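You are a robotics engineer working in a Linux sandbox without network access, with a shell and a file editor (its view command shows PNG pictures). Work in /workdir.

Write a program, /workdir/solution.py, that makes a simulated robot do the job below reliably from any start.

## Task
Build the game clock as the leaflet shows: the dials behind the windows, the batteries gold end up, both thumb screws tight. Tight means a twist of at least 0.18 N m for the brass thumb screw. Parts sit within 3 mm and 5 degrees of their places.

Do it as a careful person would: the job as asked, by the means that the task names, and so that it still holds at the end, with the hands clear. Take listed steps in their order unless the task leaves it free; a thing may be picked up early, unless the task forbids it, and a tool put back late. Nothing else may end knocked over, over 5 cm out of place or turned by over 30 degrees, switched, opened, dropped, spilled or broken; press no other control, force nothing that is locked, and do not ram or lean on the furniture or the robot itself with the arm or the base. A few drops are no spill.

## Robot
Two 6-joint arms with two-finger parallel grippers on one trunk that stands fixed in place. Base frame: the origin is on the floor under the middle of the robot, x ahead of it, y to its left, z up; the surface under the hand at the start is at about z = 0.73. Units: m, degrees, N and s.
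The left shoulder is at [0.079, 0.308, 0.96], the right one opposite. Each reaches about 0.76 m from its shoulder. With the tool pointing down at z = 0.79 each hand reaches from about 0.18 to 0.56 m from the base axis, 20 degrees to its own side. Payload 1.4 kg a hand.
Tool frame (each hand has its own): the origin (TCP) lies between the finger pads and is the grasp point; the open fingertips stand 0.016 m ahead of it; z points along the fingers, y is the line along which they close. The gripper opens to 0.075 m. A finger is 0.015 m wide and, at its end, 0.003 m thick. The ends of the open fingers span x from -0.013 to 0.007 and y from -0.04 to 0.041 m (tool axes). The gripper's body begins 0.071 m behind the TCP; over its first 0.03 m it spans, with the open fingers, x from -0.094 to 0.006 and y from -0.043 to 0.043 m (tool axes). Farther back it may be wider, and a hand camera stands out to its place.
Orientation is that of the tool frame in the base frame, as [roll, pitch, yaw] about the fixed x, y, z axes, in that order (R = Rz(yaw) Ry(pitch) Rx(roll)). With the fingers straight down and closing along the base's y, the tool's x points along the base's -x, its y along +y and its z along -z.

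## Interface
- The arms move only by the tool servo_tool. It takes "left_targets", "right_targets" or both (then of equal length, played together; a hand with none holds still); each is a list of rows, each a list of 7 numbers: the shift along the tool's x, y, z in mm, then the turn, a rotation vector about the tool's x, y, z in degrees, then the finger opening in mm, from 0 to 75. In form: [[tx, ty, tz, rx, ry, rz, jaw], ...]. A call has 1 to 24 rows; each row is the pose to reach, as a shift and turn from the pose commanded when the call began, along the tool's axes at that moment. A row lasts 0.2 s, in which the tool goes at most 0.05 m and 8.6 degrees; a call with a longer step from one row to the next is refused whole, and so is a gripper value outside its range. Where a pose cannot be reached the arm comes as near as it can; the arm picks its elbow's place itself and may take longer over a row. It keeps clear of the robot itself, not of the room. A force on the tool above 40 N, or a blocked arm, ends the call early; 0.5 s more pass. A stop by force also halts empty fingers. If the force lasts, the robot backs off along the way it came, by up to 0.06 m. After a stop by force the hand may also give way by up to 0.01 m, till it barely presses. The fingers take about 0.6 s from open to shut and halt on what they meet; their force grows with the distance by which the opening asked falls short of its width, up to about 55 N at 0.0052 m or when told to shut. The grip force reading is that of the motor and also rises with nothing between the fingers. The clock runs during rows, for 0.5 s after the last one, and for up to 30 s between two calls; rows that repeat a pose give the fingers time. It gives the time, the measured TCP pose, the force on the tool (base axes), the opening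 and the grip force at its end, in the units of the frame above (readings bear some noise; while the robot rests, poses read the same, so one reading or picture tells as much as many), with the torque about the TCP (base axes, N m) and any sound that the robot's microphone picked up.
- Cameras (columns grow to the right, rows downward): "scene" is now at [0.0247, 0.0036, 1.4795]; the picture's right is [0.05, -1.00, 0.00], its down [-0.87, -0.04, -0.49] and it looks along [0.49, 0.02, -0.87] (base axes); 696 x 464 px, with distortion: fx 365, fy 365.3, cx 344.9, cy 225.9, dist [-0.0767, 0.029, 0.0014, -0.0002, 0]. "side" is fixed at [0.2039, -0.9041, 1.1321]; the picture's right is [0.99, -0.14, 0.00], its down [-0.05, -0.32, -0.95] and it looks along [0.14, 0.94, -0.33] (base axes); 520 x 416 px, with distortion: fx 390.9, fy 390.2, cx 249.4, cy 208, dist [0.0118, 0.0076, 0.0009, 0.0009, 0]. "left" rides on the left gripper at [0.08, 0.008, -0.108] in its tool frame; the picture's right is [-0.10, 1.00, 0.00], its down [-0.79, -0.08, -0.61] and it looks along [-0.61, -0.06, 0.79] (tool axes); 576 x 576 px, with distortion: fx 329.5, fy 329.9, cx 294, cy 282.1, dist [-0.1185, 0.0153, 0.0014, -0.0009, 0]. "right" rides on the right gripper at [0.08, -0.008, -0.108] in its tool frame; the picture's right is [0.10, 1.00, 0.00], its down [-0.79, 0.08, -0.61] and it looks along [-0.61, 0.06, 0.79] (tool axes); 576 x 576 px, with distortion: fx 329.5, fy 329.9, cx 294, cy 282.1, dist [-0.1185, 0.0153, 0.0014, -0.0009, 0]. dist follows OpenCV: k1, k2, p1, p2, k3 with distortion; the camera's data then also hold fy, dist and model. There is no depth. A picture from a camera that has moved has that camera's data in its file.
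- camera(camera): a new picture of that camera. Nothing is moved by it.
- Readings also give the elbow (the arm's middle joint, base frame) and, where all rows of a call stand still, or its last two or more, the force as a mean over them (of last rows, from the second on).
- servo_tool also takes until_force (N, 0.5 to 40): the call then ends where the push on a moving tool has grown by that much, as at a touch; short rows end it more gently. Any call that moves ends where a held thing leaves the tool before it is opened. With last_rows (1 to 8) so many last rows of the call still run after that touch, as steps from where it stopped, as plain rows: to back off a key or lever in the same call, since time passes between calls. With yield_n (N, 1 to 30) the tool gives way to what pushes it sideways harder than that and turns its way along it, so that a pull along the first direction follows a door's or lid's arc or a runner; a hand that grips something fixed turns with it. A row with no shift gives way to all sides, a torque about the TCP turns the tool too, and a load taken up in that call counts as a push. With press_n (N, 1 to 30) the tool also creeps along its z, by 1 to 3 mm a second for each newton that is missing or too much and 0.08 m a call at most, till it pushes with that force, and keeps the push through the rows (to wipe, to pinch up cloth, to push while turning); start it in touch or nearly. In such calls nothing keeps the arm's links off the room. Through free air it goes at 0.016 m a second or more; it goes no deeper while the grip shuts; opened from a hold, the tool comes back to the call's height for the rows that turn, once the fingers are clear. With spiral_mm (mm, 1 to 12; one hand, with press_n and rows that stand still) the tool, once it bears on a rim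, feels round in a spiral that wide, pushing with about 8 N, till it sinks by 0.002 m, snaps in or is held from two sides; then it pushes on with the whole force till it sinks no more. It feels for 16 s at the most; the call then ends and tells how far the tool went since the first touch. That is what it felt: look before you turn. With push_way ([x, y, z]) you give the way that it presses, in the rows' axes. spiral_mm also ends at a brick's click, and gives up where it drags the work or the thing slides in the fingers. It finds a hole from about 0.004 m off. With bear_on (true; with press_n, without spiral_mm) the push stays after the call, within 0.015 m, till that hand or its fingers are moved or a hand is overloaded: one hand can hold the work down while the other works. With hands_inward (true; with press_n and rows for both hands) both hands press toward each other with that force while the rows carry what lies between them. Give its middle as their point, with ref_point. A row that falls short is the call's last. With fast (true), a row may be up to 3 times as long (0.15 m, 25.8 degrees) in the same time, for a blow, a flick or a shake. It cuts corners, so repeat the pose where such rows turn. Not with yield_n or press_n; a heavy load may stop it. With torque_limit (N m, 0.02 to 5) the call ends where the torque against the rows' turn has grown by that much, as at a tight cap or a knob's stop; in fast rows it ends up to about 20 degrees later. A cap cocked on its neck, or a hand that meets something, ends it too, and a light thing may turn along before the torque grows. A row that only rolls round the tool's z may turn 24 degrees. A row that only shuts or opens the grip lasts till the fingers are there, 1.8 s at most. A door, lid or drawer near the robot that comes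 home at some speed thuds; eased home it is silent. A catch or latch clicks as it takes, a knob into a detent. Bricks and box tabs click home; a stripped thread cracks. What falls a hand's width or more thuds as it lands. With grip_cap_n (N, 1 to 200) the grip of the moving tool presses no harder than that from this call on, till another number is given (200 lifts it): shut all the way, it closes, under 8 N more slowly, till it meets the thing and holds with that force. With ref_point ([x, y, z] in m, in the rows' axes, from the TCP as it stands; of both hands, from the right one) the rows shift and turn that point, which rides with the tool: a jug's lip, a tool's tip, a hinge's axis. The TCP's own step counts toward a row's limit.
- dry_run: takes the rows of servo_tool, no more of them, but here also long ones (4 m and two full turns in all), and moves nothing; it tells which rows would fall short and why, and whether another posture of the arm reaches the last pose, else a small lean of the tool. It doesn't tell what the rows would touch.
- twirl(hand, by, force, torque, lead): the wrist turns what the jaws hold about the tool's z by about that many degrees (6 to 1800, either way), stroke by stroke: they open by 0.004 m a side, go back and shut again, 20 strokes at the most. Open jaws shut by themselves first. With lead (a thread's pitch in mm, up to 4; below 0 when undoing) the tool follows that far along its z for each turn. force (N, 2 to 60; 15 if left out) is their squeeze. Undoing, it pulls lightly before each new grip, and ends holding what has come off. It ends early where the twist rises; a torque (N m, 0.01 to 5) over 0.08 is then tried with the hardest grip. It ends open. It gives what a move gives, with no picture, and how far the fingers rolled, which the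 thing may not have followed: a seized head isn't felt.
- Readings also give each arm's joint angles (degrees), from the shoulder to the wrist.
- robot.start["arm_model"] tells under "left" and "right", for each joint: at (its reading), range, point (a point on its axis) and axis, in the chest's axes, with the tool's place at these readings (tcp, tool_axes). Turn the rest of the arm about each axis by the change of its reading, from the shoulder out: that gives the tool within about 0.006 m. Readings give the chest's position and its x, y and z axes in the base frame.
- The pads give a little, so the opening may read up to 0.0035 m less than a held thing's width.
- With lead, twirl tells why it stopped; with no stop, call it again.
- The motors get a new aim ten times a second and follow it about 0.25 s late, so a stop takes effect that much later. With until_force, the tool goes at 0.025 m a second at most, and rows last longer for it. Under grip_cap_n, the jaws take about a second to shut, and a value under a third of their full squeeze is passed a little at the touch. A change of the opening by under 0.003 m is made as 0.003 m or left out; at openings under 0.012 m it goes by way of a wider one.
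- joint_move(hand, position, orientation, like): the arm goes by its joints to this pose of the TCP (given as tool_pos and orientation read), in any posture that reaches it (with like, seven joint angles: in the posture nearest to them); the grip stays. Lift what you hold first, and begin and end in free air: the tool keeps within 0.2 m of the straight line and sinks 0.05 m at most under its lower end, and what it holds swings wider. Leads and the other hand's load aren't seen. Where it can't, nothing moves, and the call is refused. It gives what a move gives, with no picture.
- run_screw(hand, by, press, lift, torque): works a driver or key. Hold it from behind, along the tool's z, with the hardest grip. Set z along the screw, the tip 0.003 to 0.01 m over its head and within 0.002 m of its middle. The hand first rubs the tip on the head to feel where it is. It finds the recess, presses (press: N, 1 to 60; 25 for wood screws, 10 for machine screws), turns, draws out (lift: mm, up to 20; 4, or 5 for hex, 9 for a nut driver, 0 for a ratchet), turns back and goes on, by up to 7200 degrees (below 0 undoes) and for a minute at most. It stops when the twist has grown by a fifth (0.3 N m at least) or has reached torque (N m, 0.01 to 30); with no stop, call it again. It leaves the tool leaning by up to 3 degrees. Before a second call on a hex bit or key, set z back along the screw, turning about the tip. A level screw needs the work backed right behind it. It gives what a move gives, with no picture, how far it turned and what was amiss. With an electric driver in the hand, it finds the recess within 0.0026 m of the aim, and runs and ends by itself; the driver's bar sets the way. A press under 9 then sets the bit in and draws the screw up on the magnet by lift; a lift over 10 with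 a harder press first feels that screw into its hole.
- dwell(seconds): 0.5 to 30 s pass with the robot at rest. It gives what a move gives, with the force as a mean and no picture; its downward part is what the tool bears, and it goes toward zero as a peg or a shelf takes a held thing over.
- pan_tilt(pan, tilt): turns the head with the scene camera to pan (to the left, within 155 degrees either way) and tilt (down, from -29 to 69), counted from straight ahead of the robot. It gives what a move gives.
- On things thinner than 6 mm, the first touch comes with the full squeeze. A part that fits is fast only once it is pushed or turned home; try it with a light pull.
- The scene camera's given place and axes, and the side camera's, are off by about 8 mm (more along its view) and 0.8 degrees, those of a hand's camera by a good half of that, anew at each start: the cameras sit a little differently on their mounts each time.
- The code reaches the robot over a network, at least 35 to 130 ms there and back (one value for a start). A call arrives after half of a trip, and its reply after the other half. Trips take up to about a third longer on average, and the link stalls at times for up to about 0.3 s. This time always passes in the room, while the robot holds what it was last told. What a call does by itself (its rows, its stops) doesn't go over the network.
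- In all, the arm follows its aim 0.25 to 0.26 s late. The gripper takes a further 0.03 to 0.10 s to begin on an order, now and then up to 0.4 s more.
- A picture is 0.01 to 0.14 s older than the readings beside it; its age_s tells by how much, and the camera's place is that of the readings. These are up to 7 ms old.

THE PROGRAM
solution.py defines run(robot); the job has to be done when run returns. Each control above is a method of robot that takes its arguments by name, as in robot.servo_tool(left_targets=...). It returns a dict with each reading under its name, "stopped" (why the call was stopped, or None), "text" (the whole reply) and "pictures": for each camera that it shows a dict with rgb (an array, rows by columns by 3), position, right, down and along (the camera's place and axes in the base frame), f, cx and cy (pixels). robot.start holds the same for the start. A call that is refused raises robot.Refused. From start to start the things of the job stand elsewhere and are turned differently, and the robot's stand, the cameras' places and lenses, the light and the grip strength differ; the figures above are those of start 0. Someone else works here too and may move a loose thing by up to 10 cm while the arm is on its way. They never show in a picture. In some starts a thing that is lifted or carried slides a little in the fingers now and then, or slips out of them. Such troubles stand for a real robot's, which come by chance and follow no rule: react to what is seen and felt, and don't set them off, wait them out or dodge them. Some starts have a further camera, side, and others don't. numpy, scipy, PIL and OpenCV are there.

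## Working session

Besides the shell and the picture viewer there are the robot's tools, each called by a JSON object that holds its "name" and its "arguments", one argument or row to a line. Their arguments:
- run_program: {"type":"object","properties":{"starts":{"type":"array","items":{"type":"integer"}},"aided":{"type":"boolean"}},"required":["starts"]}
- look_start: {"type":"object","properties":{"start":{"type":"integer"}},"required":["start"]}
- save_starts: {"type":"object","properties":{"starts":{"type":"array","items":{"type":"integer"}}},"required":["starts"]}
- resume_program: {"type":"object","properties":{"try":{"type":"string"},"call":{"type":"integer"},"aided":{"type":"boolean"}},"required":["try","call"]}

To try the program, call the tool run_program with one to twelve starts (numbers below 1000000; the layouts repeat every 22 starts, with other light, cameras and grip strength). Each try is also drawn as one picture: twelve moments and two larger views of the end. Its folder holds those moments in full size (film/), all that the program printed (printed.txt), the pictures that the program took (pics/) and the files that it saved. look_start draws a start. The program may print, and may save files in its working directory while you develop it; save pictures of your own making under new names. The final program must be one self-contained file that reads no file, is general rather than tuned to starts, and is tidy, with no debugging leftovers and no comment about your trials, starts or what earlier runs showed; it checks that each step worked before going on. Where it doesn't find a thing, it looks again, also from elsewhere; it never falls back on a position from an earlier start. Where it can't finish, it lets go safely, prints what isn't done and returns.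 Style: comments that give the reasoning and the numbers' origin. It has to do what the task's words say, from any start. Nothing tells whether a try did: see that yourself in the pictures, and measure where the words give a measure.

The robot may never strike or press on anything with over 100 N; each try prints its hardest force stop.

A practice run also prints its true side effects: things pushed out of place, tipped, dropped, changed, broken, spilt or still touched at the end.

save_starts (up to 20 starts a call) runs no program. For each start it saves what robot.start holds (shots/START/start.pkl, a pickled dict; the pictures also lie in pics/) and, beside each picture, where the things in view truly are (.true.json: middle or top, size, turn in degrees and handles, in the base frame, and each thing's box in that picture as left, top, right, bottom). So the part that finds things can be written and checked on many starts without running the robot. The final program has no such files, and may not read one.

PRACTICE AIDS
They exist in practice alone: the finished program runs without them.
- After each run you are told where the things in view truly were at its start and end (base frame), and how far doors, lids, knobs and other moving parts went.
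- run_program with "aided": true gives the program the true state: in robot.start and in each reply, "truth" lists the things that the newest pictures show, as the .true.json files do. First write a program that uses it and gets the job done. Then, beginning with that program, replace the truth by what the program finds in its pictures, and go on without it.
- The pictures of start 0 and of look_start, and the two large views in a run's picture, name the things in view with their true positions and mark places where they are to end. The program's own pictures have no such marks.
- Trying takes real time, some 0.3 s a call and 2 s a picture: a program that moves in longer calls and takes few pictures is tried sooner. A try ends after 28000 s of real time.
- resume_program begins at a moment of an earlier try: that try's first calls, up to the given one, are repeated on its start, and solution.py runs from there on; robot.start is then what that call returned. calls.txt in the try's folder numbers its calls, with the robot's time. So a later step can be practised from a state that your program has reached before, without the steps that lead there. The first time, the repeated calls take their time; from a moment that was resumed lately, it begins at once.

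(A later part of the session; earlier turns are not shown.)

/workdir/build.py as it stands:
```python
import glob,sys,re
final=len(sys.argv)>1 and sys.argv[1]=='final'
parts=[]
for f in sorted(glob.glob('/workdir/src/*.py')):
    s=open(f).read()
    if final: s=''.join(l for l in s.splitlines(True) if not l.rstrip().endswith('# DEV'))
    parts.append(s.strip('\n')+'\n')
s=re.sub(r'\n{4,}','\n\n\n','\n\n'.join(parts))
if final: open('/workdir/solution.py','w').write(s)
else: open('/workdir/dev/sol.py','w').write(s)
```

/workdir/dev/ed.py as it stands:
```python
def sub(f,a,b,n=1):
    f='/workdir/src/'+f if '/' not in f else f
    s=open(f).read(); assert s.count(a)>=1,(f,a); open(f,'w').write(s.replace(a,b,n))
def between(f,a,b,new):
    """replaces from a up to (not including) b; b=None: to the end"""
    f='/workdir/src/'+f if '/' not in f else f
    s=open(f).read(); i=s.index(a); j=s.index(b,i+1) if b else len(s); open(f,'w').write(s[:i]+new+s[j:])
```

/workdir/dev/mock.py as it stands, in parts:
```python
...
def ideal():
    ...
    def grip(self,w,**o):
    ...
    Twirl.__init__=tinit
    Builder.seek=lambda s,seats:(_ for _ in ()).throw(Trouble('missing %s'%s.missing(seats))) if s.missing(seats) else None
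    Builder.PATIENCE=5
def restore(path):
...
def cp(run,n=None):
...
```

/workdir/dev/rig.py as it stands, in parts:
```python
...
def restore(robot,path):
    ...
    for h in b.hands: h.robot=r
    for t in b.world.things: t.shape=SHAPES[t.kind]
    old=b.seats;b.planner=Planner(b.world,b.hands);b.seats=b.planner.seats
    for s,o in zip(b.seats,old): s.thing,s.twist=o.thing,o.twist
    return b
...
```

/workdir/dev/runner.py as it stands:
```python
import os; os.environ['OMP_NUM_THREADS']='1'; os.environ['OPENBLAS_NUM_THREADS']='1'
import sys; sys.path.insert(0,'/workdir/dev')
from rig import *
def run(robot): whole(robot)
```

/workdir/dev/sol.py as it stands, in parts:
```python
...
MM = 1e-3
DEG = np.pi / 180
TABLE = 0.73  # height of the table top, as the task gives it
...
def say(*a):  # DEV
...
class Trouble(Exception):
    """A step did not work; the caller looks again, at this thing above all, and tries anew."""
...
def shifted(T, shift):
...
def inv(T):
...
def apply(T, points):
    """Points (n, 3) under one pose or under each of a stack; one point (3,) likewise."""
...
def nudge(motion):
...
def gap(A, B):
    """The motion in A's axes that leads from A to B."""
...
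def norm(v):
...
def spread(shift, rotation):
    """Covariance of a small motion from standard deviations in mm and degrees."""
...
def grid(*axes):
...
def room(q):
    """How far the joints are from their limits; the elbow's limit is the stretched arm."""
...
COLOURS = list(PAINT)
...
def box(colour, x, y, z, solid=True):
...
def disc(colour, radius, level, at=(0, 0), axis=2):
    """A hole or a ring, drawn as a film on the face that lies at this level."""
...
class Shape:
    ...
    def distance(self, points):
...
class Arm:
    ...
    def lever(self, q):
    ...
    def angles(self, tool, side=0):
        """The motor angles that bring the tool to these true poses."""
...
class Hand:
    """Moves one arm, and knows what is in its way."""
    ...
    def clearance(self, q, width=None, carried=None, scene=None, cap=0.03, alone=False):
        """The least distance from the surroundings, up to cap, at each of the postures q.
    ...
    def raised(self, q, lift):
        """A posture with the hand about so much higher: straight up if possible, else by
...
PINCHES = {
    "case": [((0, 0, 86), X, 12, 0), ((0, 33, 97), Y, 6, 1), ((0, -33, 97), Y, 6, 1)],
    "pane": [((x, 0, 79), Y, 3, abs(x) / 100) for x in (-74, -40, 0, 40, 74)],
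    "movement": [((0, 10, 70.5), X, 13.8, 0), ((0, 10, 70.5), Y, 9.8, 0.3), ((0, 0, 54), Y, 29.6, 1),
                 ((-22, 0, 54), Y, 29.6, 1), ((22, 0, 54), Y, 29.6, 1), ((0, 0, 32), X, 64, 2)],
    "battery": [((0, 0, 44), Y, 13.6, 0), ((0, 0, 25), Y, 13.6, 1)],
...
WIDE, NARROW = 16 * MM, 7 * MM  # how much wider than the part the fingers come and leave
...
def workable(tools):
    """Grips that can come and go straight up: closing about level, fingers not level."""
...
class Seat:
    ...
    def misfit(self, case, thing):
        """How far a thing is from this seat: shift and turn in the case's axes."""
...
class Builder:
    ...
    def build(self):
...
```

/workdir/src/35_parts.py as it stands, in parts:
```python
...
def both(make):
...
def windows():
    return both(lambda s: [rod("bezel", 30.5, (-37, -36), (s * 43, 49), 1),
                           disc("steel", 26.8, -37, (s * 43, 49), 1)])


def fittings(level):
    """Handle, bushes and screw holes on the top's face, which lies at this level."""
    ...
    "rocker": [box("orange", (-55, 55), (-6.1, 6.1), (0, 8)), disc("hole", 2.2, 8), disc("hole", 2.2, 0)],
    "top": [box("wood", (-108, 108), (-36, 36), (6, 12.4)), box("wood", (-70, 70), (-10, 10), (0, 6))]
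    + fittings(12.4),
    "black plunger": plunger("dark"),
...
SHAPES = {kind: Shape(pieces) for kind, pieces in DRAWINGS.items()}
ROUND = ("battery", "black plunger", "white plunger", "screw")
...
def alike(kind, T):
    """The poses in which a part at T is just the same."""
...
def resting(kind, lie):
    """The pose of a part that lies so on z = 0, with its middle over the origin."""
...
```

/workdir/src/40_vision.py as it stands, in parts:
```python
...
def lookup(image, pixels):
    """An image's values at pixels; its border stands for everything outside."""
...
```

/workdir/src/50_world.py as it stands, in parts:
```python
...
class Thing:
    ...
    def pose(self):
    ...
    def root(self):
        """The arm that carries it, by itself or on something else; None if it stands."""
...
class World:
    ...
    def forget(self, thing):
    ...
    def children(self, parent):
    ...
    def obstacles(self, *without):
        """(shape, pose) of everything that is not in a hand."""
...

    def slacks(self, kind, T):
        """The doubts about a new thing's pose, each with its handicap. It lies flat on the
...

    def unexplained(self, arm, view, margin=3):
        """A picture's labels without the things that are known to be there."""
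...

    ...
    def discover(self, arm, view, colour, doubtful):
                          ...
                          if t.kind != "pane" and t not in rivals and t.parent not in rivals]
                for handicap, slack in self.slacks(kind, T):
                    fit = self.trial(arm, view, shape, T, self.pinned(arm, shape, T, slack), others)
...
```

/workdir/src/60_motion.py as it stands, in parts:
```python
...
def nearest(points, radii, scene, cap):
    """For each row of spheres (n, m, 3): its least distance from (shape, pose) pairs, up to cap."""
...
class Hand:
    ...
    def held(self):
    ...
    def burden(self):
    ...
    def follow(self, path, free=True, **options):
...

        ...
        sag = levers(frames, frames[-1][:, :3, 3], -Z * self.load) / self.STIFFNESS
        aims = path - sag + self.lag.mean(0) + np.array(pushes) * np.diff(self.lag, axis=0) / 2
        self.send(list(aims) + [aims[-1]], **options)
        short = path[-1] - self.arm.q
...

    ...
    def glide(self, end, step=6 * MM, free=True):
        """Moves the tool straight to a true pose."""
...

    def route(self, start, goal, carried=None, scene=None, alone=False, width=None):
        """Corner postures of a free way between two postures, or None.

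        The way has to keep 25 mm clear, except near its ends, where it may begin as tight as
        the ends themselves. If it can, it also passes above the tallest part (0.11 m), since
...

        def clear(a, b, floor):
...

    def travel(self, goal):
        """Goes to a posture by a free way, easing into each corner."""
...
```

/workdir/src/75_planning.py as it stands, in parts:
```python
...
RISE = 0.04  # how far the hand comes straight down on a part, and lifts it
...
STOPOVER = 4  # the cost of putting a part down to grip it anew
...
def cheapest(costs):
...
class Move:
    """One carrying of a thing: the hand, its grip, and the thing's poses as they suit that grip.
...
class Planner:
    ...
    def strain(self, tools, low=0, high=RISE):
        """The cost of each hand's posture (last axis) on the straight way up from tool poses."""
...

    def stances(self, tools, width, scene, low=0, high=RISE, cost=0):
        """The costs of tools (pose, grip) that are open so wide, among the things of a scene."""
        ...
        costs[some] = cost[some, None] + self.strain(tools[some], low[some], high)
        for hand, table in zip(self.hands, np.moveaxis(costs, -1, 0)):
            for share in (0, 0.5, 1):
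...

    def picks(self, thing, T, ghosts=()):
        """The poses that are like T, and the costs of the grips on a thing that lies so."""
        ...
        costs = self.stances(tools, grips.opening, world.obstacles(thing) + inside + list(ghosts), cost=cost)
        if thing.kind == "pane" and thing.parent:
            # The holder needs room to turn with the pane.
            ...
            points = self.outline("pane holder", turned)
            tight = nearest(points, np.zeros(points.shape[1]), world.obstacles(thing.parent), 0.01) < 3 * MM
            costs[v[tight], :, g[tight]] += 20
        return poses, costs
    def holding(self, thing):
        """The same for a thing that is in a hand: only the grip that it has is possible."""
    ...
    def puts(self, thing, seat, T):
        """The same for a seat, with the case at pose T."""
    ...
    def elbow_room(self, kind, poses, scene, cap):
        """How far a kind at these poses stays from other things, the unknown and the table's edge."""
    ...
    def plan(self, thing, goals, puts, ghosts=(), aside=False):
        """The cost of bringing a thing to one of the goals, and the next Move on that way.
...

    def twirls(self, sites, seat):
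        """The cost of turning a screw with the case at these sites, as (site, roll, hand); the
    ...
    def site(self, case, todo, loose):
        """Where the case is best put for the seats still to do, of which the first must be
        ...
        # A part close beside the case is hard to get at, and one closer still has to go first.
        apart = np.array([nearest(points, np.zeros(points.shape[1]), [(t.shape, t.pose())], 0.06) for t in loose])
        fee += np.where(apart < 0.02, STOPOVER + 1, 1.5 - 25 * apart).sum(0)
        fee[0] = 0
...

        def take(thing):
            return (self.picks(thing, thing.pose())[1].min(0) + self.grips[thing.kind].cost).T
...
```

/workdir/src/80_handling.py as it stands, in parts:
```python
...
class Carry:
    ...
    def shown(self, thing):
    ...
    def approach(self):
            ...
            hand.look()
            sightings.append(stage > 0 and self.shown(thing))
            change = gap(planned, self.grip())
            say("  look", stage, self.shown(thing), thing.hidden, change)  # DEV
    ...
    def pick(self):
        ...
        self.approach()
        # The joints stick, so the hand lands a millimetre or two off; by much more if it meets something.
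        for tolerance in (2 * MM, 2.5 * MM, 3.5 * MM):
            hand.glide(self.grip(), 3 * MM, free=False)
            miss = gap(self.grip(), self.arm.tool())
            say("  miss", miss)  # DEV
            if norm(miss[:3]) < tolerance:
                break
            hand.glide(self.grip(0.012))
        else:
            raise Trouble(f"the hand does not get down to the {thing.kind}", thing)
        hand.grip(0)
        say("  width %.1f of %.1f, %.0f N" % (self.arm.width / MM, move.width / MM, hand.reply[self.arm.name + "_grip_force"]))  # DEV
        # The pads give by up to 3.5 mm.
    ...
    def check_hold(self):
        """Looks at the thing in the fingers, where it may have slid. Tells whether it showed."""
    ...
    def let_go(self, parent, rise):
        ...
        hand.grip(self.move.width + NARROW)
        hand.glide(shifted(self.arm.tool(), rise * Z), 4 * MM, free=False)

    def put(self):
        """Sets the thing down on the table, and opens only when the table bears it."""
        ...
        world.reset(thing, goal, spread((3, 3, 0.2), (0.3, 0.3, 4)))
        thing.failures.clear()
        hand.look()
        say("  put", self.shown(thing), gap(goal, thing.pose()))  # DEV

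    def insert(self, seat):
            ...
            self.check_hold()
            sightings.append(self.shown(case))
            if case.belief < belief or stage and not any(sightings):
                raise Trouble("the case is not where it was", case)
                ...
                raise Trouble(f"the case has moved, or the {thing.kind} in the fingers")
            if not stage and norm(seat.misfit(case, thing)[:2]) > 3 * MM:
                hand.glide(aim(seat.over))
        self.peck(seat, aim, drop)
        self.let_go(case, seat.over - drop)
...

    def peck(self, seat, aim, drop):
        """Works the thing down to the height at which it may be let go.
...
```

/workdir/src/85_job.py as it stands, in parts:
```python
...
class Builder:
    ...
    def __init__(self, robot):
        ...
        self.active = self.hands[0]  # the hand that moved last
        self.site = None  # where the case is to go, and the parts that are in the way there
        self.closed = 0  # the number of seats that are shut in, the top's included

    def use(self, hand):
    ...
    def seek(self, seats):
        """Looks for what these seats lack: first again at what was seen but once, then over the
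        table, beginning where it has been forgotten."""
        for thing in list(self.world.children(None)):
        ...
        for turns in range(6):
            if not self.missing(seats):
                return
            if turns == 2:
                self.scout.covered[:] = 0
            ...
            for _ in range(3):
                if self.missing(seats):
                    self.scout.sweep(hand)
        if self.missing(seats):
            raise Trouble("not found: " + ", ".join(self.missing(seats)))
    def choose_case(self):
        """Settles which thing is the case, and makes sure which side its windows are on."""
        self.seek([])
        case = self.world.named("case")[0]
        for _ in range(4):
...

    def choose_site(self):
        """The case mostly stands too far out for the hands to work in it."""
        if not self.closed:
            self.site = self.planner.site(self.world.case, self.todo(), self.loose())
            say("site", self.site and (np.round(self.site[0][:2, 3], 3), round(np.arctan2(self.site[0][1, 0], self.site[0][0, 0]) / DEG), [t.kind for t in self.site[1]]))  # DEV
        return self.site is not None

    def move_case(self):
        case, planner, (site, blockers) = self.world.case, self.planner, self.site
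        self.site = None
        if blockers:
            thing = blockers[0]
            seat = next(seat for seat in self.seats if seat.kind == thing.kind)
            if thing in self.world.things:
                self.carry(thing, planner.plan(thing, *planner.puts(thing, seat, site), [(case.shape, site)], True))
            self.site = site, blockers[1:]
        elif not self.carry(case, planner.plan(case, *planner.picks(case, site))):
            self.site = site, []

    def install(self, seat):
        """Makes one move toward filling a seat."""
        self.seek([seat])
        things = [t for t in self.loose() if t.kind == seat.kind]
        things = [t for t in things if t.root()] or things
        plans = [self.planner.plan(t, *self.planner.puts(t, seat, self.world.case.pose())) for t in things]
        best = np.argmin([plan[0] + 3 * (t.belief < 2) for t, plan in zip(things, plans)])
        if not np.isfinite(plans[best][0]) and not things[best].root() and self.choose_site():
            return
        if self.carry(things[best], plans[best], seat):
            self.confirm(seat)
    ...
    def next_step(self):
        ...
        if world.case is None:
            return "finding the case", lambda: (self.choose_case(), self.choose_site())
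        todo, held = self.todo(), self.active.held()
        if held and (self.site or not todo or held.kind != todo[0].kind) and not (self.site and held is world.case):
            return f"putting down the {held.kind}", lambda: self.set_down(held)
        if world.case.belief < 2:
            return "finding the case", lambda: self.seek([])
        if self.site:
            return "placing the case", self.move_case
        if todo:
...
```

View /workdir/v/a.png

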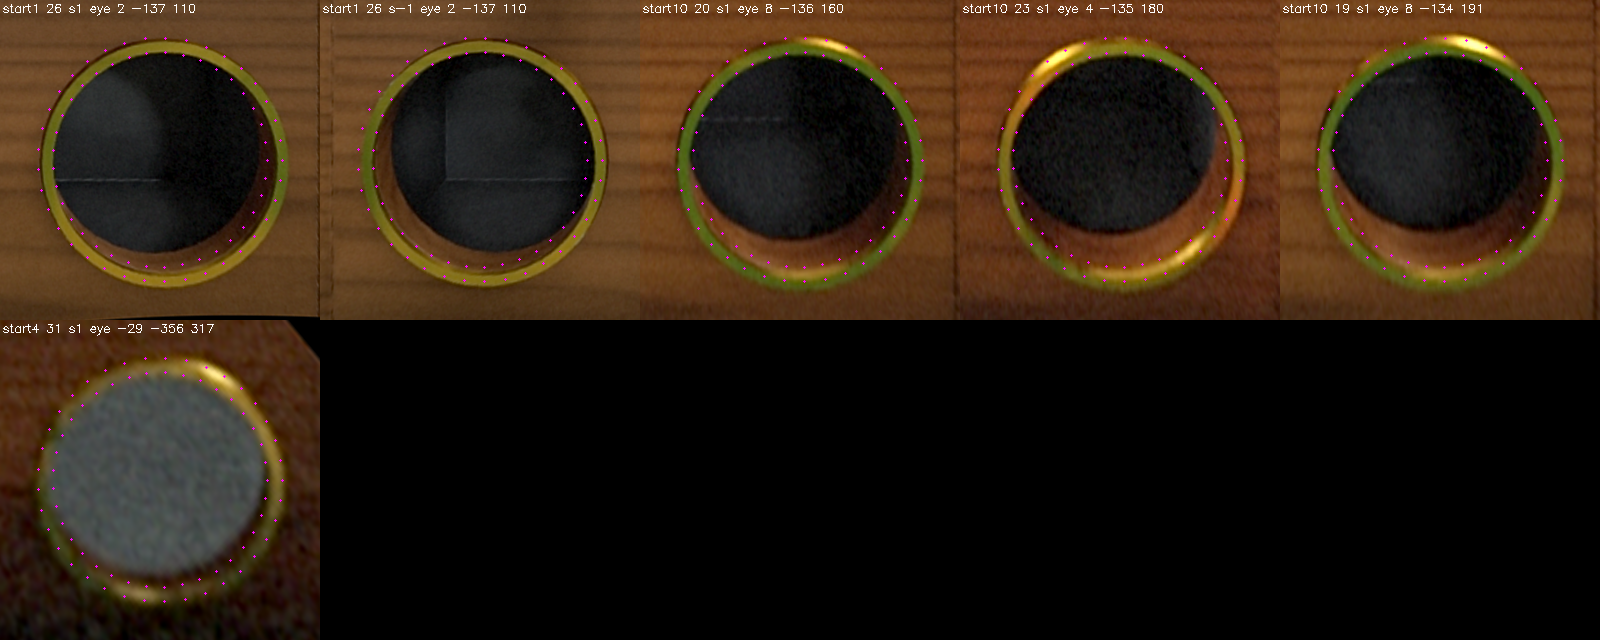

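```bash
cd /workdir; python - <<'E'
import sys; sys.path.insert(0,'dev')
from ed import *
sub('35_parts.py','''(s * 43, 49), 1),
                           disc("steel", 26.8, -37, (s * 43, 49), 1)])''','''(s * 43, 48.2), 1),
                           disc("steel", 27.6, -37, (s * 43, 48.2), 1)])''')
sub('35_parts.py','''    "top": [box("wood", (-108, 108), (-36, 36), (6, 12.4)), box("wood", (-70, 70), (-10, 10), (0, 6))]
    + fittings(12.4),''','''    "top": [box("wood", (-108, 108), (-36, 36), (6, 12.4))] + fittings(12.4)
    + both(lambda s: [box("wood", (s * 72, s * 80), (-28, 28), (0, 6))]),''')
# leaning things
between('50_world.py','    def slacks(self, kind, T):','    def unexplained','''    def slacks(self, kind, T, view, blob):
        """The doubts about a new thing's pose, each with its handicap. It lies flat on the
        table, or else it leans or stands on another thing that it touches."""
        tilt = 2 if kind == "screw" else 0.3 if kind in ROUND else 0.1
        yield 0, spread((30, 30, 0.15 + tilt / 5), (tilt, tilt, 10))
        points = apply(T, SHAPES[kind].body)
        beside = lookup(view.labels, blob[::len(blob) // 300 + 1, None] + grid((-4, 4), (-4, 4)))
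        if kind in PINCHES and kind != "case" and (np.mean(beside == COLOURS.index("pine")) > 0.03 or any(
                t.shape.distance(apply(inv(t.pose()), points)).min() < 3 * MM
                for t in self.children(None) if t.kind != kind and t.shape.radius > 0.04)):
            yield 0.12, spread((30, 30, 6), (12, 12, 10))

''')
sub('50_world.py','self.slacks(kind, T):','self.slacks(kind, T, view, blob):')
# friction of the shoulder grows with its load
sub('60_motion.py','''        aims = path - sag + self.lag.mean(0) + np.array(pushes) * np.diff(self.lag, axis=0) / 2
''','''        lags = self.lag.mean(0) + np.array(pushes) * np.diff(self.lag, axis=0) / 2
        # The shoulder's friction grows with its load: by half of the usual for each 0.25 m.
        lags[:, 1] *= 0.3 + 0.6 * self.arm.lever(path)[:, 1]
        aims = path - sag + lags
''')
# planner: explicit scenes
between('75_planning.py','    def stances(','        for hand, table in zip','''    def stances(self, tools, width, scene, low=0, high=RISE, cost=0, usable=workable):
        """The costs of tools (pose, grip) that are open so wide, among the things of a scene."""
        low, width, cost = (np.broadcast_to(a, tools.shape[:2]) for a in (low, width, cost))
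        cost = cost + 3 * np.abs(tools[..., 2, 1])
        costs = np.full((*tools.shape[:2], 2), np.inf)
        some = usable(tools) & np.isfinite(cost)
        costs[some] = cost[some, None] + self.strain(tools[some], low[some], high)
''')
between('75_planning.py','    def picks(','        if thing.kind == "pane" and thing.parent','''    def picks(self, thing, T, ghosts=(), gone=()):
        """The poses that are like T, and the costs of the grips on a thing that lies so.

        ghosts: (shape, pose) of what will be there by then. gone: things that will not.
        """
        world, grips, poses = self.world, self.grips[thing.kind], alike(thing.kind, T)
        tools = poses[:, None] @ grips.approach
        cost = np.zeros(tools.shape[:2])
        for failure in thing.failures:
            cost += 3 * (norm(tools - failure).sum(-1) < 0.8)
        inside = [(t.shape, T @ t.local) for t in world.children(thing)]
        costs = self.stances(tools, grips.opening, world.obstacles(thing, *gone) + inside + list(ghosts), cost=cost)
''')
sub('75_planning.py','''            tight = nearest(points, np.zeros(points.shape[1]), world.obstacles(thing.parent), 0.01) < 3 * MM
''','''            scene = world.obstacles(thing.parent, *gone) + list(ghosts)
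            tight = nearest(points, np.zeros(points.shape[1]), scene, 0.01) < 3 * MM
''')
sub('75_planning.py','''    def twirls(self''','''    def topple(self, thing):
        """The like for a rocker on its side, which no grip can lay flat. It is let go leaning
        50 degrees, and falls by itself from 33 degrees on."""
        grips, scene = self.grips["rocker"], self.world.obstacles(thing)
        starts, picks = self.holding(thing) if thing.root() else self.picks(thing, thing.pose())
        take = picks.min(0) + grips.cost
        places = self.world.rng.permutation(self.places(12))[:1500]
        places = places[np.argsort(-self.elbow_room("rocker", places, scene, 0.06), kind="stable")[:60]]
        goals = np.concatenate([alike("rocker", T @ shifted(resting("rocker", (40, 0)), 4 * MM * Z)) for T in places])
        costs = take + self.stances(goals[:, None] @ grips.tool, grips.width + NARROW, scene, 3 * MM,
                                    cost=take.min(0), usable=lambda tools: tools[..., 2, 2] < -0.5)
        end, h, g = cheapest(costs)
        return costs.min(), Move(self.hands[h], grips, g, starts[picks[:, h, g].argmin()], goals[end], None)

    def twirls(self''')
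between('75_planning.py','        def take(thing):',None,'''        order = [seat.kind for seat in todo]

        def take(thing, ghosts=(), gone=()):
            return (self.picks(thing, thing.pose(), ghosts, gone)[1].min(0) + self.grips[thing.kind].cost).T

        def in_turn(thing, ghosts=()):
            """The costs of a part's grips once the parts before it are gone."""
            before = [t for t in loose if t.kind in order[:order.index(thing.kind)]]
            return take(thing, ghosts, [case] + before)

        def way(there, takes, detour):
            return np.minimum((there + takes).min((-1, -2)), there.min((-1, -2)) + takes.min() + detour)

        def effort(takes, sites=slice(None)):
            total = 0
            for n, (seat, g, there) in enumerate(works):
                ways = [way(there[sites], takes[t][g], np.inf if t.kind == "pane" else STOPOVER + 3)
                        for t in takes if t.kind == seat.kind]
                total += np.minimum(np.mean(ways or [0], 0), 14 if n else 1000)
            return total

        works = []
        for seat in todo:
            some = np.arange(len(seat.poses)) % (1 + (seat.kind in ROUND)) == 0
            v, g = np.nonzero(np.isfinite(seat.cost) & some[:, None])
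            tools = sites[:, None] @ seat.poses[v] @ self.grips[seat.kind].tool[g]
            works.append((seat, g, self.strain(tools, seat.drop[v, g], seat.over) + seat.cost[v, g, None]))
        takes = {thing: in_turn(thing) for thing in loose if thing.kind in order}
        cost[1:] += way(self.strain(sites[1:, None] @ self.grips["case"].tool), take(case), STOPOVER + 3)
        # The best few are checked with the case standing there, in the way of the fingers.
        best, hopes = (np.inf, 0, []), cost + effort(takes)
        for i in np.argsort(hopes)[:10]:
            if hopes[i] >= best[0]:
                break
            near = {t: d[i] for t, d in zip(loose, apart) if d[i] < 0.15 and t in takes}
            blockers = [t for t in near if near[t] < 0.02 and i]
            barred = {t: in_turn(t, [(case.shape, sites[i])]) for t in near if t not in blockers}
            total = cost[i] + effort(takes | barred, i) + sum(take(t).min() for t in blockers)
            if total < best[0]:
                best = total, i, blockers
        self.dev = best[0], hopes.min(), hopes[0]  # DEV
        return (sites[best[1]], best[2]) if best[1] else None
''')
sub('75_planning.py','''[(t.shape, t.pose())], 0.06) for t in loose])
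        fee += np.where(apart < 0.02, STOPOVER + 1, 1.5 - 25 * apart).sum(0)''','''[(t.shape, t.pose())], 0.15) for t in loose])
        fee += np.where(apart < 0.02, STOPOVER + 1, np.maximum(1.5 - 25 * apart, 0)).sum(0)''')
# handling
sub('80_handling.py','''            sightings.append(stage > 0 and self.shown(thing))
''','''            # The pane hardly shows edge on, but its holder does.
            sightings.append(stage > 0 and (self.shown(thing) or self.shown(thing.parent)))
''')
between('80_handling.py','        # The joints stick, so the hand lands','        else:\n            raise Trouble(f"the hand does not get down','''        # The joints stick, so the hand lands a millimetre or two off; by much more if it meets
        # something. Across the fingers there is the most room for that.
        bias = np.zeros(6)
        for tolerance in (1.8 * MM, 2.2 * MM, 2.6 * MM, 3.2 * MM):
            hand.glide(self.grip() @ nudge(bias), 3 * MM, free=False)
            miss = gap(self.grip(), self.arm.tool())
            say("  miss", miss)  # DEV
            if norm(miss[:3] * (1, 0.6, 1)) < tolerance:
                break
            hand.glide(self.grip(0.012))
            bias[:3] -= 0.6 * np.clip(miss[:3], -3 * MM, 3 * MM)
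''')
sub('80_handling.py','''        hand.glide(shifted(self.arm.tool(), rise * Z), 4 * MM, free=False)

    def put''','''        # A finger that lies under the thing has to be drawn out lengthwise.
        tool = self.arm.tool()
        hand.glide(shifted(tool, rise * (Z if workable(tool) else -tool[:3, 2])), 4 * MM, free=False)

    def put''')
sub('80_handling.py','''        thing.failures.clear()
''','''        thing.failures.clear()
        if not workable(self.arm.tool()):
            world.forget(thing)
''')
sub('80_handling.py','''            sightings.append(self.shown(case))
            if case.belief''','''            sightings.append(self.shown(case) or not stage and self.peek(aim(seat.over + 0.015)))
            if case.belief''')
sub('80_handling.py','''            if not stage and norm(seat.misfit(case, thing)[:2]) > 3 * MM:
                hand.glide(aim(seat.over))
''','''            if not stage and norm(seat.misfit(case, thing)[:2]) > 3 * MM:
                hand.travel(self.arm.angles(aim(seat.over)))
''')
sub('80_handling.py','''    def peck(self''','''    def peek(self, hover):
        """Looks past a thing that hides the case, from one side or the other. Tells if it showed."""
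        case = self.world.case
        asides = self.arm.angles(shifted(hover, np.outer((0.06, -0.06, 0.04, -0.04), case.pose()[:3, 1])))
        for q in asides[room(asides) > 2 * DEG][:3]:
            if self.hand.route(self.arm.q, q, self.hand.burden()):
                self.hand.travel(q)
                self.check_hold()
                if self.shown(case):
                    return True
        return False

    def peck(self''')
# job
sub('85_job.py','''        self.site = None  # where the case is to go, and the parts that are in the way there
''','''        self.site = None  # where the case is to go, and the parts that are in the way there
        self.placed = False  # the case stands where it can be worked on
''')
between('85_job.py','    def choose_site(self):','    def install(','''    def choose_site(self):
        """The case mostly stands too far out for the hands to work in it."""
        self.seek(self.todo())
        self.site = self.planner.site(self.world.case, self.todo(), self.loose())
        self.placed = self.site is None
        say("site", self.site and (np.round(self.site[0][:2, 3], 3), round(np.arctan2(self.site[0][1, 0], self.site[0][0, 0]) / DEG), [t.kind for t in self.site[1]]), np.round(self.planner.dev, 1))  # DEV

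    def move_case(self):
        """Makes one move toward that. After trouble, the site is chosen anew."""
        case, planner, (site, blockers) = self.world.case, self.planner, self.site
        self.site = None
        if blockers:
            thing = blockers[0]
            seat = next(seat for seat in self.seats if seat.kind == thing.kind)
            if thing in self.world.things:
                self.carry(thing, planner.plan(thing, *planner.puts(thing, seat, site), [(case.shape, site)], True))
            self.site = site, blockers[1:]
        else:
            self.placed = self.carry(case, planner.plan(case, *planner.picks(case, site)))
            self.site = None if self.placed else (site, [])

''')
sub('85_job.py','''        plans = [self.planner.plan(t, *self.planner.puts(t, seat, self.world.case.pose())) for t in things]
''','''        plans = [self.planner.topple(t) if t.kind == "rocker" and abs(t.pose()[2, 2]) < 0.5 else
                 self.planner.plan(t, *self.planner.puts(t, seat, self.world.case.pose())) for t in things]
''')
sub('85_job.py','''        if not np.isfinite(plans[best][0]) and not things[best].root() and self.choose_site():
            return
''','''        if not np.isfinite(plans[best][0]):
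            # It may be the case's place that stands in the way.
            self.placed = self.closed > 0
''')
sub('85_job.py','''lambda: (self.choose_case(), self.choose_site())''','self.choose_case')
sub('85_job.py','''        if held and (self.site or not todo or held.kind != todo[0].kind) and not (self.site and held is world.case):''','''        if held and not (self.placed and todo and held.kind == todo[0].kind):''')
sub('85_job.py','''        if self.site:
            return "placing the case", self.move_case''','''        if not self.placed:
            return ("moving the case", self.move_case) if self.site else ("choosing its place", self.choose_site)''')
sub('/workdir/dev/mock.py',"    for t in b.world.things: t.shape=SHAPES[t.kind]\n","    for t in b.world.things: t.shape=SHAPES[t.kind]\n    if not hasattr(b,'placed'): b.placed=b.world.case is not None and b.site is None\n")
sub('/workdir/dev/rig.py',"    for t in b.world.things: t.shape=SHAPES[t.kind]\n","    for t in b.world.things: t.shape=SHAPES[t.kind]\n    if not hasattr(b,'placed'): b.placed=b.world.case is not None and b.site is None\n")
E
python build.py; cd dev; python mock.py 029_start0 029_start0:192 > /tmp/m0.txt 2>&1 & python mock.py 029_start1 028_start3:110 > /tmp/m3.txt 2>&1; wait; cat /tmp/m0.txt /tmp/m3.txt | sed 's/ t [0-9.]*$//'
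```

```text
##### 029_start0 ['FALSE black plunger [ 0.47 -0.11  0.74] b1']
screw left cost 4.4 None tilt 4/4 skew 0
case left cost 0.0 0 tilt 50/50 skew 0
pane left cost 0.8 0 tilt 1/0 skew 0
movement left cost 0.1 0 tilt 10/10 skew 0
movement right cost 0.1 0 tilt 10/10 skew 0
Trouble: there is no way to bring the rocker to its place.
site (array([0.4 , 0.06]), 105, []) [21.5 17.4 17.4]
case left cost 1.0 0 tilt 0/0 skew 0
rocker left cost 0.6 0 tilt 0/0 skew 0
Trouble: the left arm finds no free way.
rocker left cost 0.3 0 tilt 0/0 skew 0
battery right cost 0.2 18 tilt 10/10 skew 0
battery left cost 0.2 18 tilt 10/10 skew 0
top right cost 1.2 0 tilt 30/30 skew 0
black plunger left cost 0.0 13 tilt 10/10 skew 0
white plunger left cost 0.1 8 tilt 10/10 skew 0
screw left cost 0.3 7 tilt 45/20 skew 0
screw left cost 0.3 23 tilt 46/20 skew 0
twirl right tilt 10 stroke 150
twirl left tilt 0 stroke 150
The clock is built; its screws took 0.43 and 0.43 N m.
cpu 25
##### 029_start0 ['MISS case', 'MISS movement', 'MISS movement', 'MISS pane', 'MISS screw', 'FALSE case [0.34 0.08 0.78] b4', 'FALSE pane [0.32 0.11 0.79] b4', 'FALSE movement [0.37 0.11 0.78] b4', 'FALSE screw [0.52 0.42 0.74] b4', 'FALSE movement [0.3  0.07 0.78] b4']
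Trouble: there is no way to bring the rocker to its place.
site (array([0.4 , 0.06]), 90, []) [6.7 3.4 3.4]
case left cost 1.0 0 tilt 0/0 skew 0
rocker left cost 0.6 0 tilt 0/0 skew 0
battery left cost 0.2 18 tilt 10/10 skew 0
battery right cost 0.6 18 tilt 20/20 skew 0
top right cost 1.2 0 tilt 30/30 skew 0
black plunger left cost 0.1 13 tilt 10/10 skew 0
white plunger left cost 0.1 23 tilt 10/10 skew 0
screw left cost 0.3 8 tilt 47/20 skew 0
screw left cost 0.3 23 tilt 45/20 skew 0
twirl right tilt 0 stroke 150
twirl left tilt 0 stroke 150
The clock is built; its screws took 0.43 and 0.43 N m.
cpu 16
##### 029_start1 ['black plunger [ 1.2 21.5  0. ] yaw 0.0 tilt 180.0 b4']
screw right cost 4.4 None tilt 8/6 skew 0
case right cost 5.0 None tilt 50/50 skew 0
case right cost 0.0 0 tilt 10/10 skew 0
pane left cost 0.8 0 tilt 2/0 skew 0
movement left cost 0.0 0 tilt 0/0 skew 0
movement right cost 0.4 0 tilt 10/10 skew 0
rocker right cost 0.6 0 tilt 0/0 skew 0
battery left cost 0.5 6 tilt 0/0 skew 0
battery right cost 0.5 6 tilt 0/0 skew 0
top right cost 4.8 None tilt 40/40 skew 0
top right cost 0.0 0 tilt 0/0 skew 0
Trouble: there is no way to bring the black plunger to its place.
Trouble: there is no way to bring the black plunger to its place.
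Trouble: there is no way to bring the black plunger to its place.
Trouble: there is no way to bring the black plunger to its place.
Trouble: there is no way to bring the black plunger to its place.
Giving up on the black plunger (part 8).
Not done: the black plunger is not in; the white plunger is not in; the screw is not in; the screw is not in
cpu 17
##### 028_start3 ['MISS battery', 'rocker [-0.8 -1.4  2.1] yaw 0.4 tilt 90.0 b4', 'screw [ 0.3 -0.7 -0.2] yaw 0.0 tilt -4.2 b4']
facing 13.3
Trouble: missing {'battery'}.
Trouble: missing {'battery'}.
Trouble: missing {'battery'}.
Trouble: missing {'battery'}.
Trouble: missing {'battery'}.
Giving up on choosing its place.
Not done: the pane is not in; the movement is not in; the movement is not in; the rocker is not in; the battery is not in; the battery is not in; the top is not in; the black plunger is not in; the white plunger is not in; the screw is not in; the screw is not in
cpu 0
```

```bash
cd /workdir/dev; cat > t40.py <<'E'
from mock import *
import traceback
ideal();sol.say=lambda *a:None
r0=Hand.route
def route(self,start,goal,carried=None,**k):
    c=r0(self,start,goal,carried,**k)
    if c is None:
        print([f.name for f in traceback.extract_stack()][-4:-1],start/DEG,goal/DEG,self.arm.tool(np.array([start,goal]))[:,:3,3],self.clearance(np.array([start,goal]),None,carried))
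        for q in(start,goal):
            for l in(.04,.09,.14,.2):
                u=self.raised(q,l);print(l,self.arm.tool(u)[:3,3],self.clearance(np.linspace(q,u,8),None,carried)*1000)
        print(self.clearance(np.linspace(self.raised(start,.14),self.raised(goal,.14),15),None,carried)*1000);sys.exit()
    return c
Hand.route=route
b=restore(cp('029_start0'));b.build()
E
python t40.py
```

```text
Trouble: there is no way to bring the rocker to its place.
['carry', 'insert', 'travel'] [-46.07  19.3   41.11 -60.54  -0.63 -97.57] [-36.72  40.61 -14.72 -26.4   -0.59 -38.94] [[0.29 0.12 0.79]
 [0.4  0.08 0.87]] [0.02 0.02]
0.04 [0.29 0.12 0.83] [21.55 21.37 21.26 21.2  21.2  21.26 21.39 21.57]
0.09 [0.29 0.12 0.88] [21.55 20.65 20.03 19.71 19.69 20.   24.02 30.  ]
0.14 [0.29 0.12 0.93] [21.55 19.38 17.87 17.08 21.39 30.   30.   30.  ]
0.2 [0.29 0.12 0.99] [21.55 17.15 14.06 19.98 30.   30.   30.   30.  ]
0.04 [0.4  0.08 0.91] [18.52 24.04 29.64 30.   30.   30.   30.   30.  ]
0.09 [0.4  0.08 0.96] [18.52 30.   30.   30.   30.   30.   30.   30.  ]
0.14 [0.34 0.12 1.01] [18.52 30.   30.   30.   30.   30.   30.   30.  ]
0.2 [0.39 0.08 1.06] [18.52 30.   30.   30.   30.   30.   30.   30.  ]
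[30. 30. 30. 30. 30. 30. 30. 30. 30. 30. 30. 30. 30. 30. 30.]
```

```bash
cd /workdir; python - <<'E'
import sys; sys.path.insert(0,'dev')
from ed import *
between('60_motion.py','        The way has to keep 25 mm','    def travel','''        If it can, the way keeps 25 mm clear, except near its ends, where it may begin as tight
        as the ends themselves; and it passes above the tallest part (0.11 m), since someone
        may have moved one.
        """
        ends = self.clearance(np.array([start, goal]), carried=carried)
        tips = self.arm.tool(np.array([start, goal]))[:, :3, 3]
        known = {}

        def clear(a, b, floor, margin):
            q = np.linspace(a, b, int(np.abs(b - a).max() / (2.5 * DEG)) + 3)
            away = self.arm.tool(q)[:, None, :3, 3] - tips
            if ((away[..., 2] < 0.8 * norm(away[..., :2]) - 0.02).all(1) & (away[:, 0, 2] + tips[0, 2] < floor)).any():
                return False
            if (key := a.tobytes() + b.tobytes()) not in known:
                known[key] = self.clearance(q, carried=carried)
            need = np.minimum((np.minimum(ends, 0.4 * margin) + 8 * margin * norm(away)).min(1), margin)
            return (known[key] > need - 2 * MM).all()

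        lifts = (0, 0.04, 0.09, 0.14, 0.2)
        ups, downs = ([self.raised(q, lift) if lift else q for lift in lifts] for q in (start, goal))
        for rule in ((TABLE + 0.13, 0.025), (TABLE + 0.13, 0.012), (0, 0.012), (0, 0.006)):
            for i, j in sorted(np.ndindex(5, 5), key=lambda ij: sum(ij) + 0.1 * max(ij)):
                corners = [start, ups[i], downs[j], goal]
                if all(clear(*corners[k:k + 2], *rule) for k in (1, 0, 2)):
                    return corners[1 + (i == 0):3] + [goal] * (j > 0)
        return None

''')
sub('60_motion.py','def route(self, start, goal, carried=None, scene=None, alone=False, width=None):','def route(self, start, goal, carried):')
sub('85_job.py','''        table, beginning where it has been forgotten."""''','''        table, beginning where it has been forgotten. Tells whether all is found."""''')
sub('85_job.py','''            if not self.missing(seats):
                return
            if turns == 2:''','''            if not self.missing(seats):
                break
            if turns == 2:''')
sub('85_job.py','''        if self.missing(seats):
            raise Trouble("not found: " + ", ".join(self.missing(seats)))
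''','''        return not self.missing(seats)

    def find(self, seats):
        if not self.seek(seats):
            raise Trouble("not found: " + ", ".join(self.missing(seats)))
''')
sub('85_job.py','''        self.seek([])
        case =''','''        self.find([])
        case =''')
sub('85_job.py','''        self.seek([seat])''','''        self.find([seat])''')
sub('85_job.py','''lambda: self.seek([])''','''lambda: self.find([])''')
sub('/workdir/dev/mock.py',"Builder.seek=lambda s,seats:(_ for _ in ()).throw(Trouble('missing %s'%s.missing(seats))) if s.missing(seats) else None","Builder.seek=lambda s,seats:not s.missing(seats)")
E
python build.py; cd dev; python mock.py 028_start0 > /tmp/m0.txt 2>&1 & python mock.py 028_start3:110 > /tmp/m3.txt 2>&1; wait; cat /tmp/m0.txt /tmp/m3.txt | sed 's/ t [0-9.]*$//' | grep -vE "^(battery|screw|white|black|twirl)"; cp runner.py ../solution.py
```

```text
##### 028_start0 []
facing 47.6
site (array([ 0.44, -0.04]), -75, []) [10.1 10.1 41.1]
case right cost 0.0 0 tilt 20/20 skew 0
pane left cost 1.0 0 tilt 20/20 skew 0
movement left cost 0.6 0 tilt 10/10 skew 0
movement right cost 0.5 0 tilt 0/0 skew 0
rocker right cost 0.9 0 tilt 0/0 skew 0
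top right cost 1.2 0 tilt 30/30 skew 0
The clock is built; its screws took 0.43 and 0.43 N m.
cpu 21
##### 028_start3 ['MISS battery', 'rocker [-0.8 -1.4  2.1] yaw 0.4 tilt 90.0 b4', 'screw [ 0.3 -0.7 -0.2] yaw 0.0 tilt -4.2 b4']
facing 13.3
site (array([0.4, 0.2]), 45, []) [23.2 23.2 40.3]
case left cost 0.0 0 tilt 0/0 skew 0
pane left cost 1.1 0 tilt 20/20 skew 0
movement left cost 0.8 0 tilt 10/10 skew 0
movement left cost 1.5 0 tilt 30/30 skew 0
rocker left cost 3.5 None tilt 0/50 skew 0
Trouble: not found: rocker.
Trouble: not found: rocker.
Trouble: not found: rocker.
Trouble: not found: rocker.
Giving up on the rocker (part 4).
Not done: the rocker is not in; the battery is not in; the battery is not in; the top is not in; the black plunger is not in; the white plunger is not in; the screw is not in; the screw is not in
cpu 15
```

```bash
cd /workdir; ls; ls runs | tail -5; wc -l src/*.py; cat dev/runner.py
```

```text
build.py
dev
pics
runs
shots
solution.py
src
start0
v
029_start0
029_start1
029_start10
029_start4
030_start10
    35 src/00_head.py
    75 src/10_geometry.py
    56 src/20_kinematics.py
   128 src/30_shapes.py
   100 src/35_parts.py
   293 src/40_vision.py
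   115 src/45_arm.py
   385 src/50_world.py
    52 src/55_ground.py
   282 src/60_motion.py
   101 src/65_looking.py
    95 src/70_grips.py
   271 src/75_planning.py
   297 src/80_handling.py
   287 src/85_job.py
  2572 total
import os; os.environ['OMP_NUM_THREADS']='1'; os.environ['OPENBLAS_NUM_THREADS']='1'
import sys; sys.path.insert(0,'/workdir/dev')
from rig import *
def run(robot): whole(robot)
```

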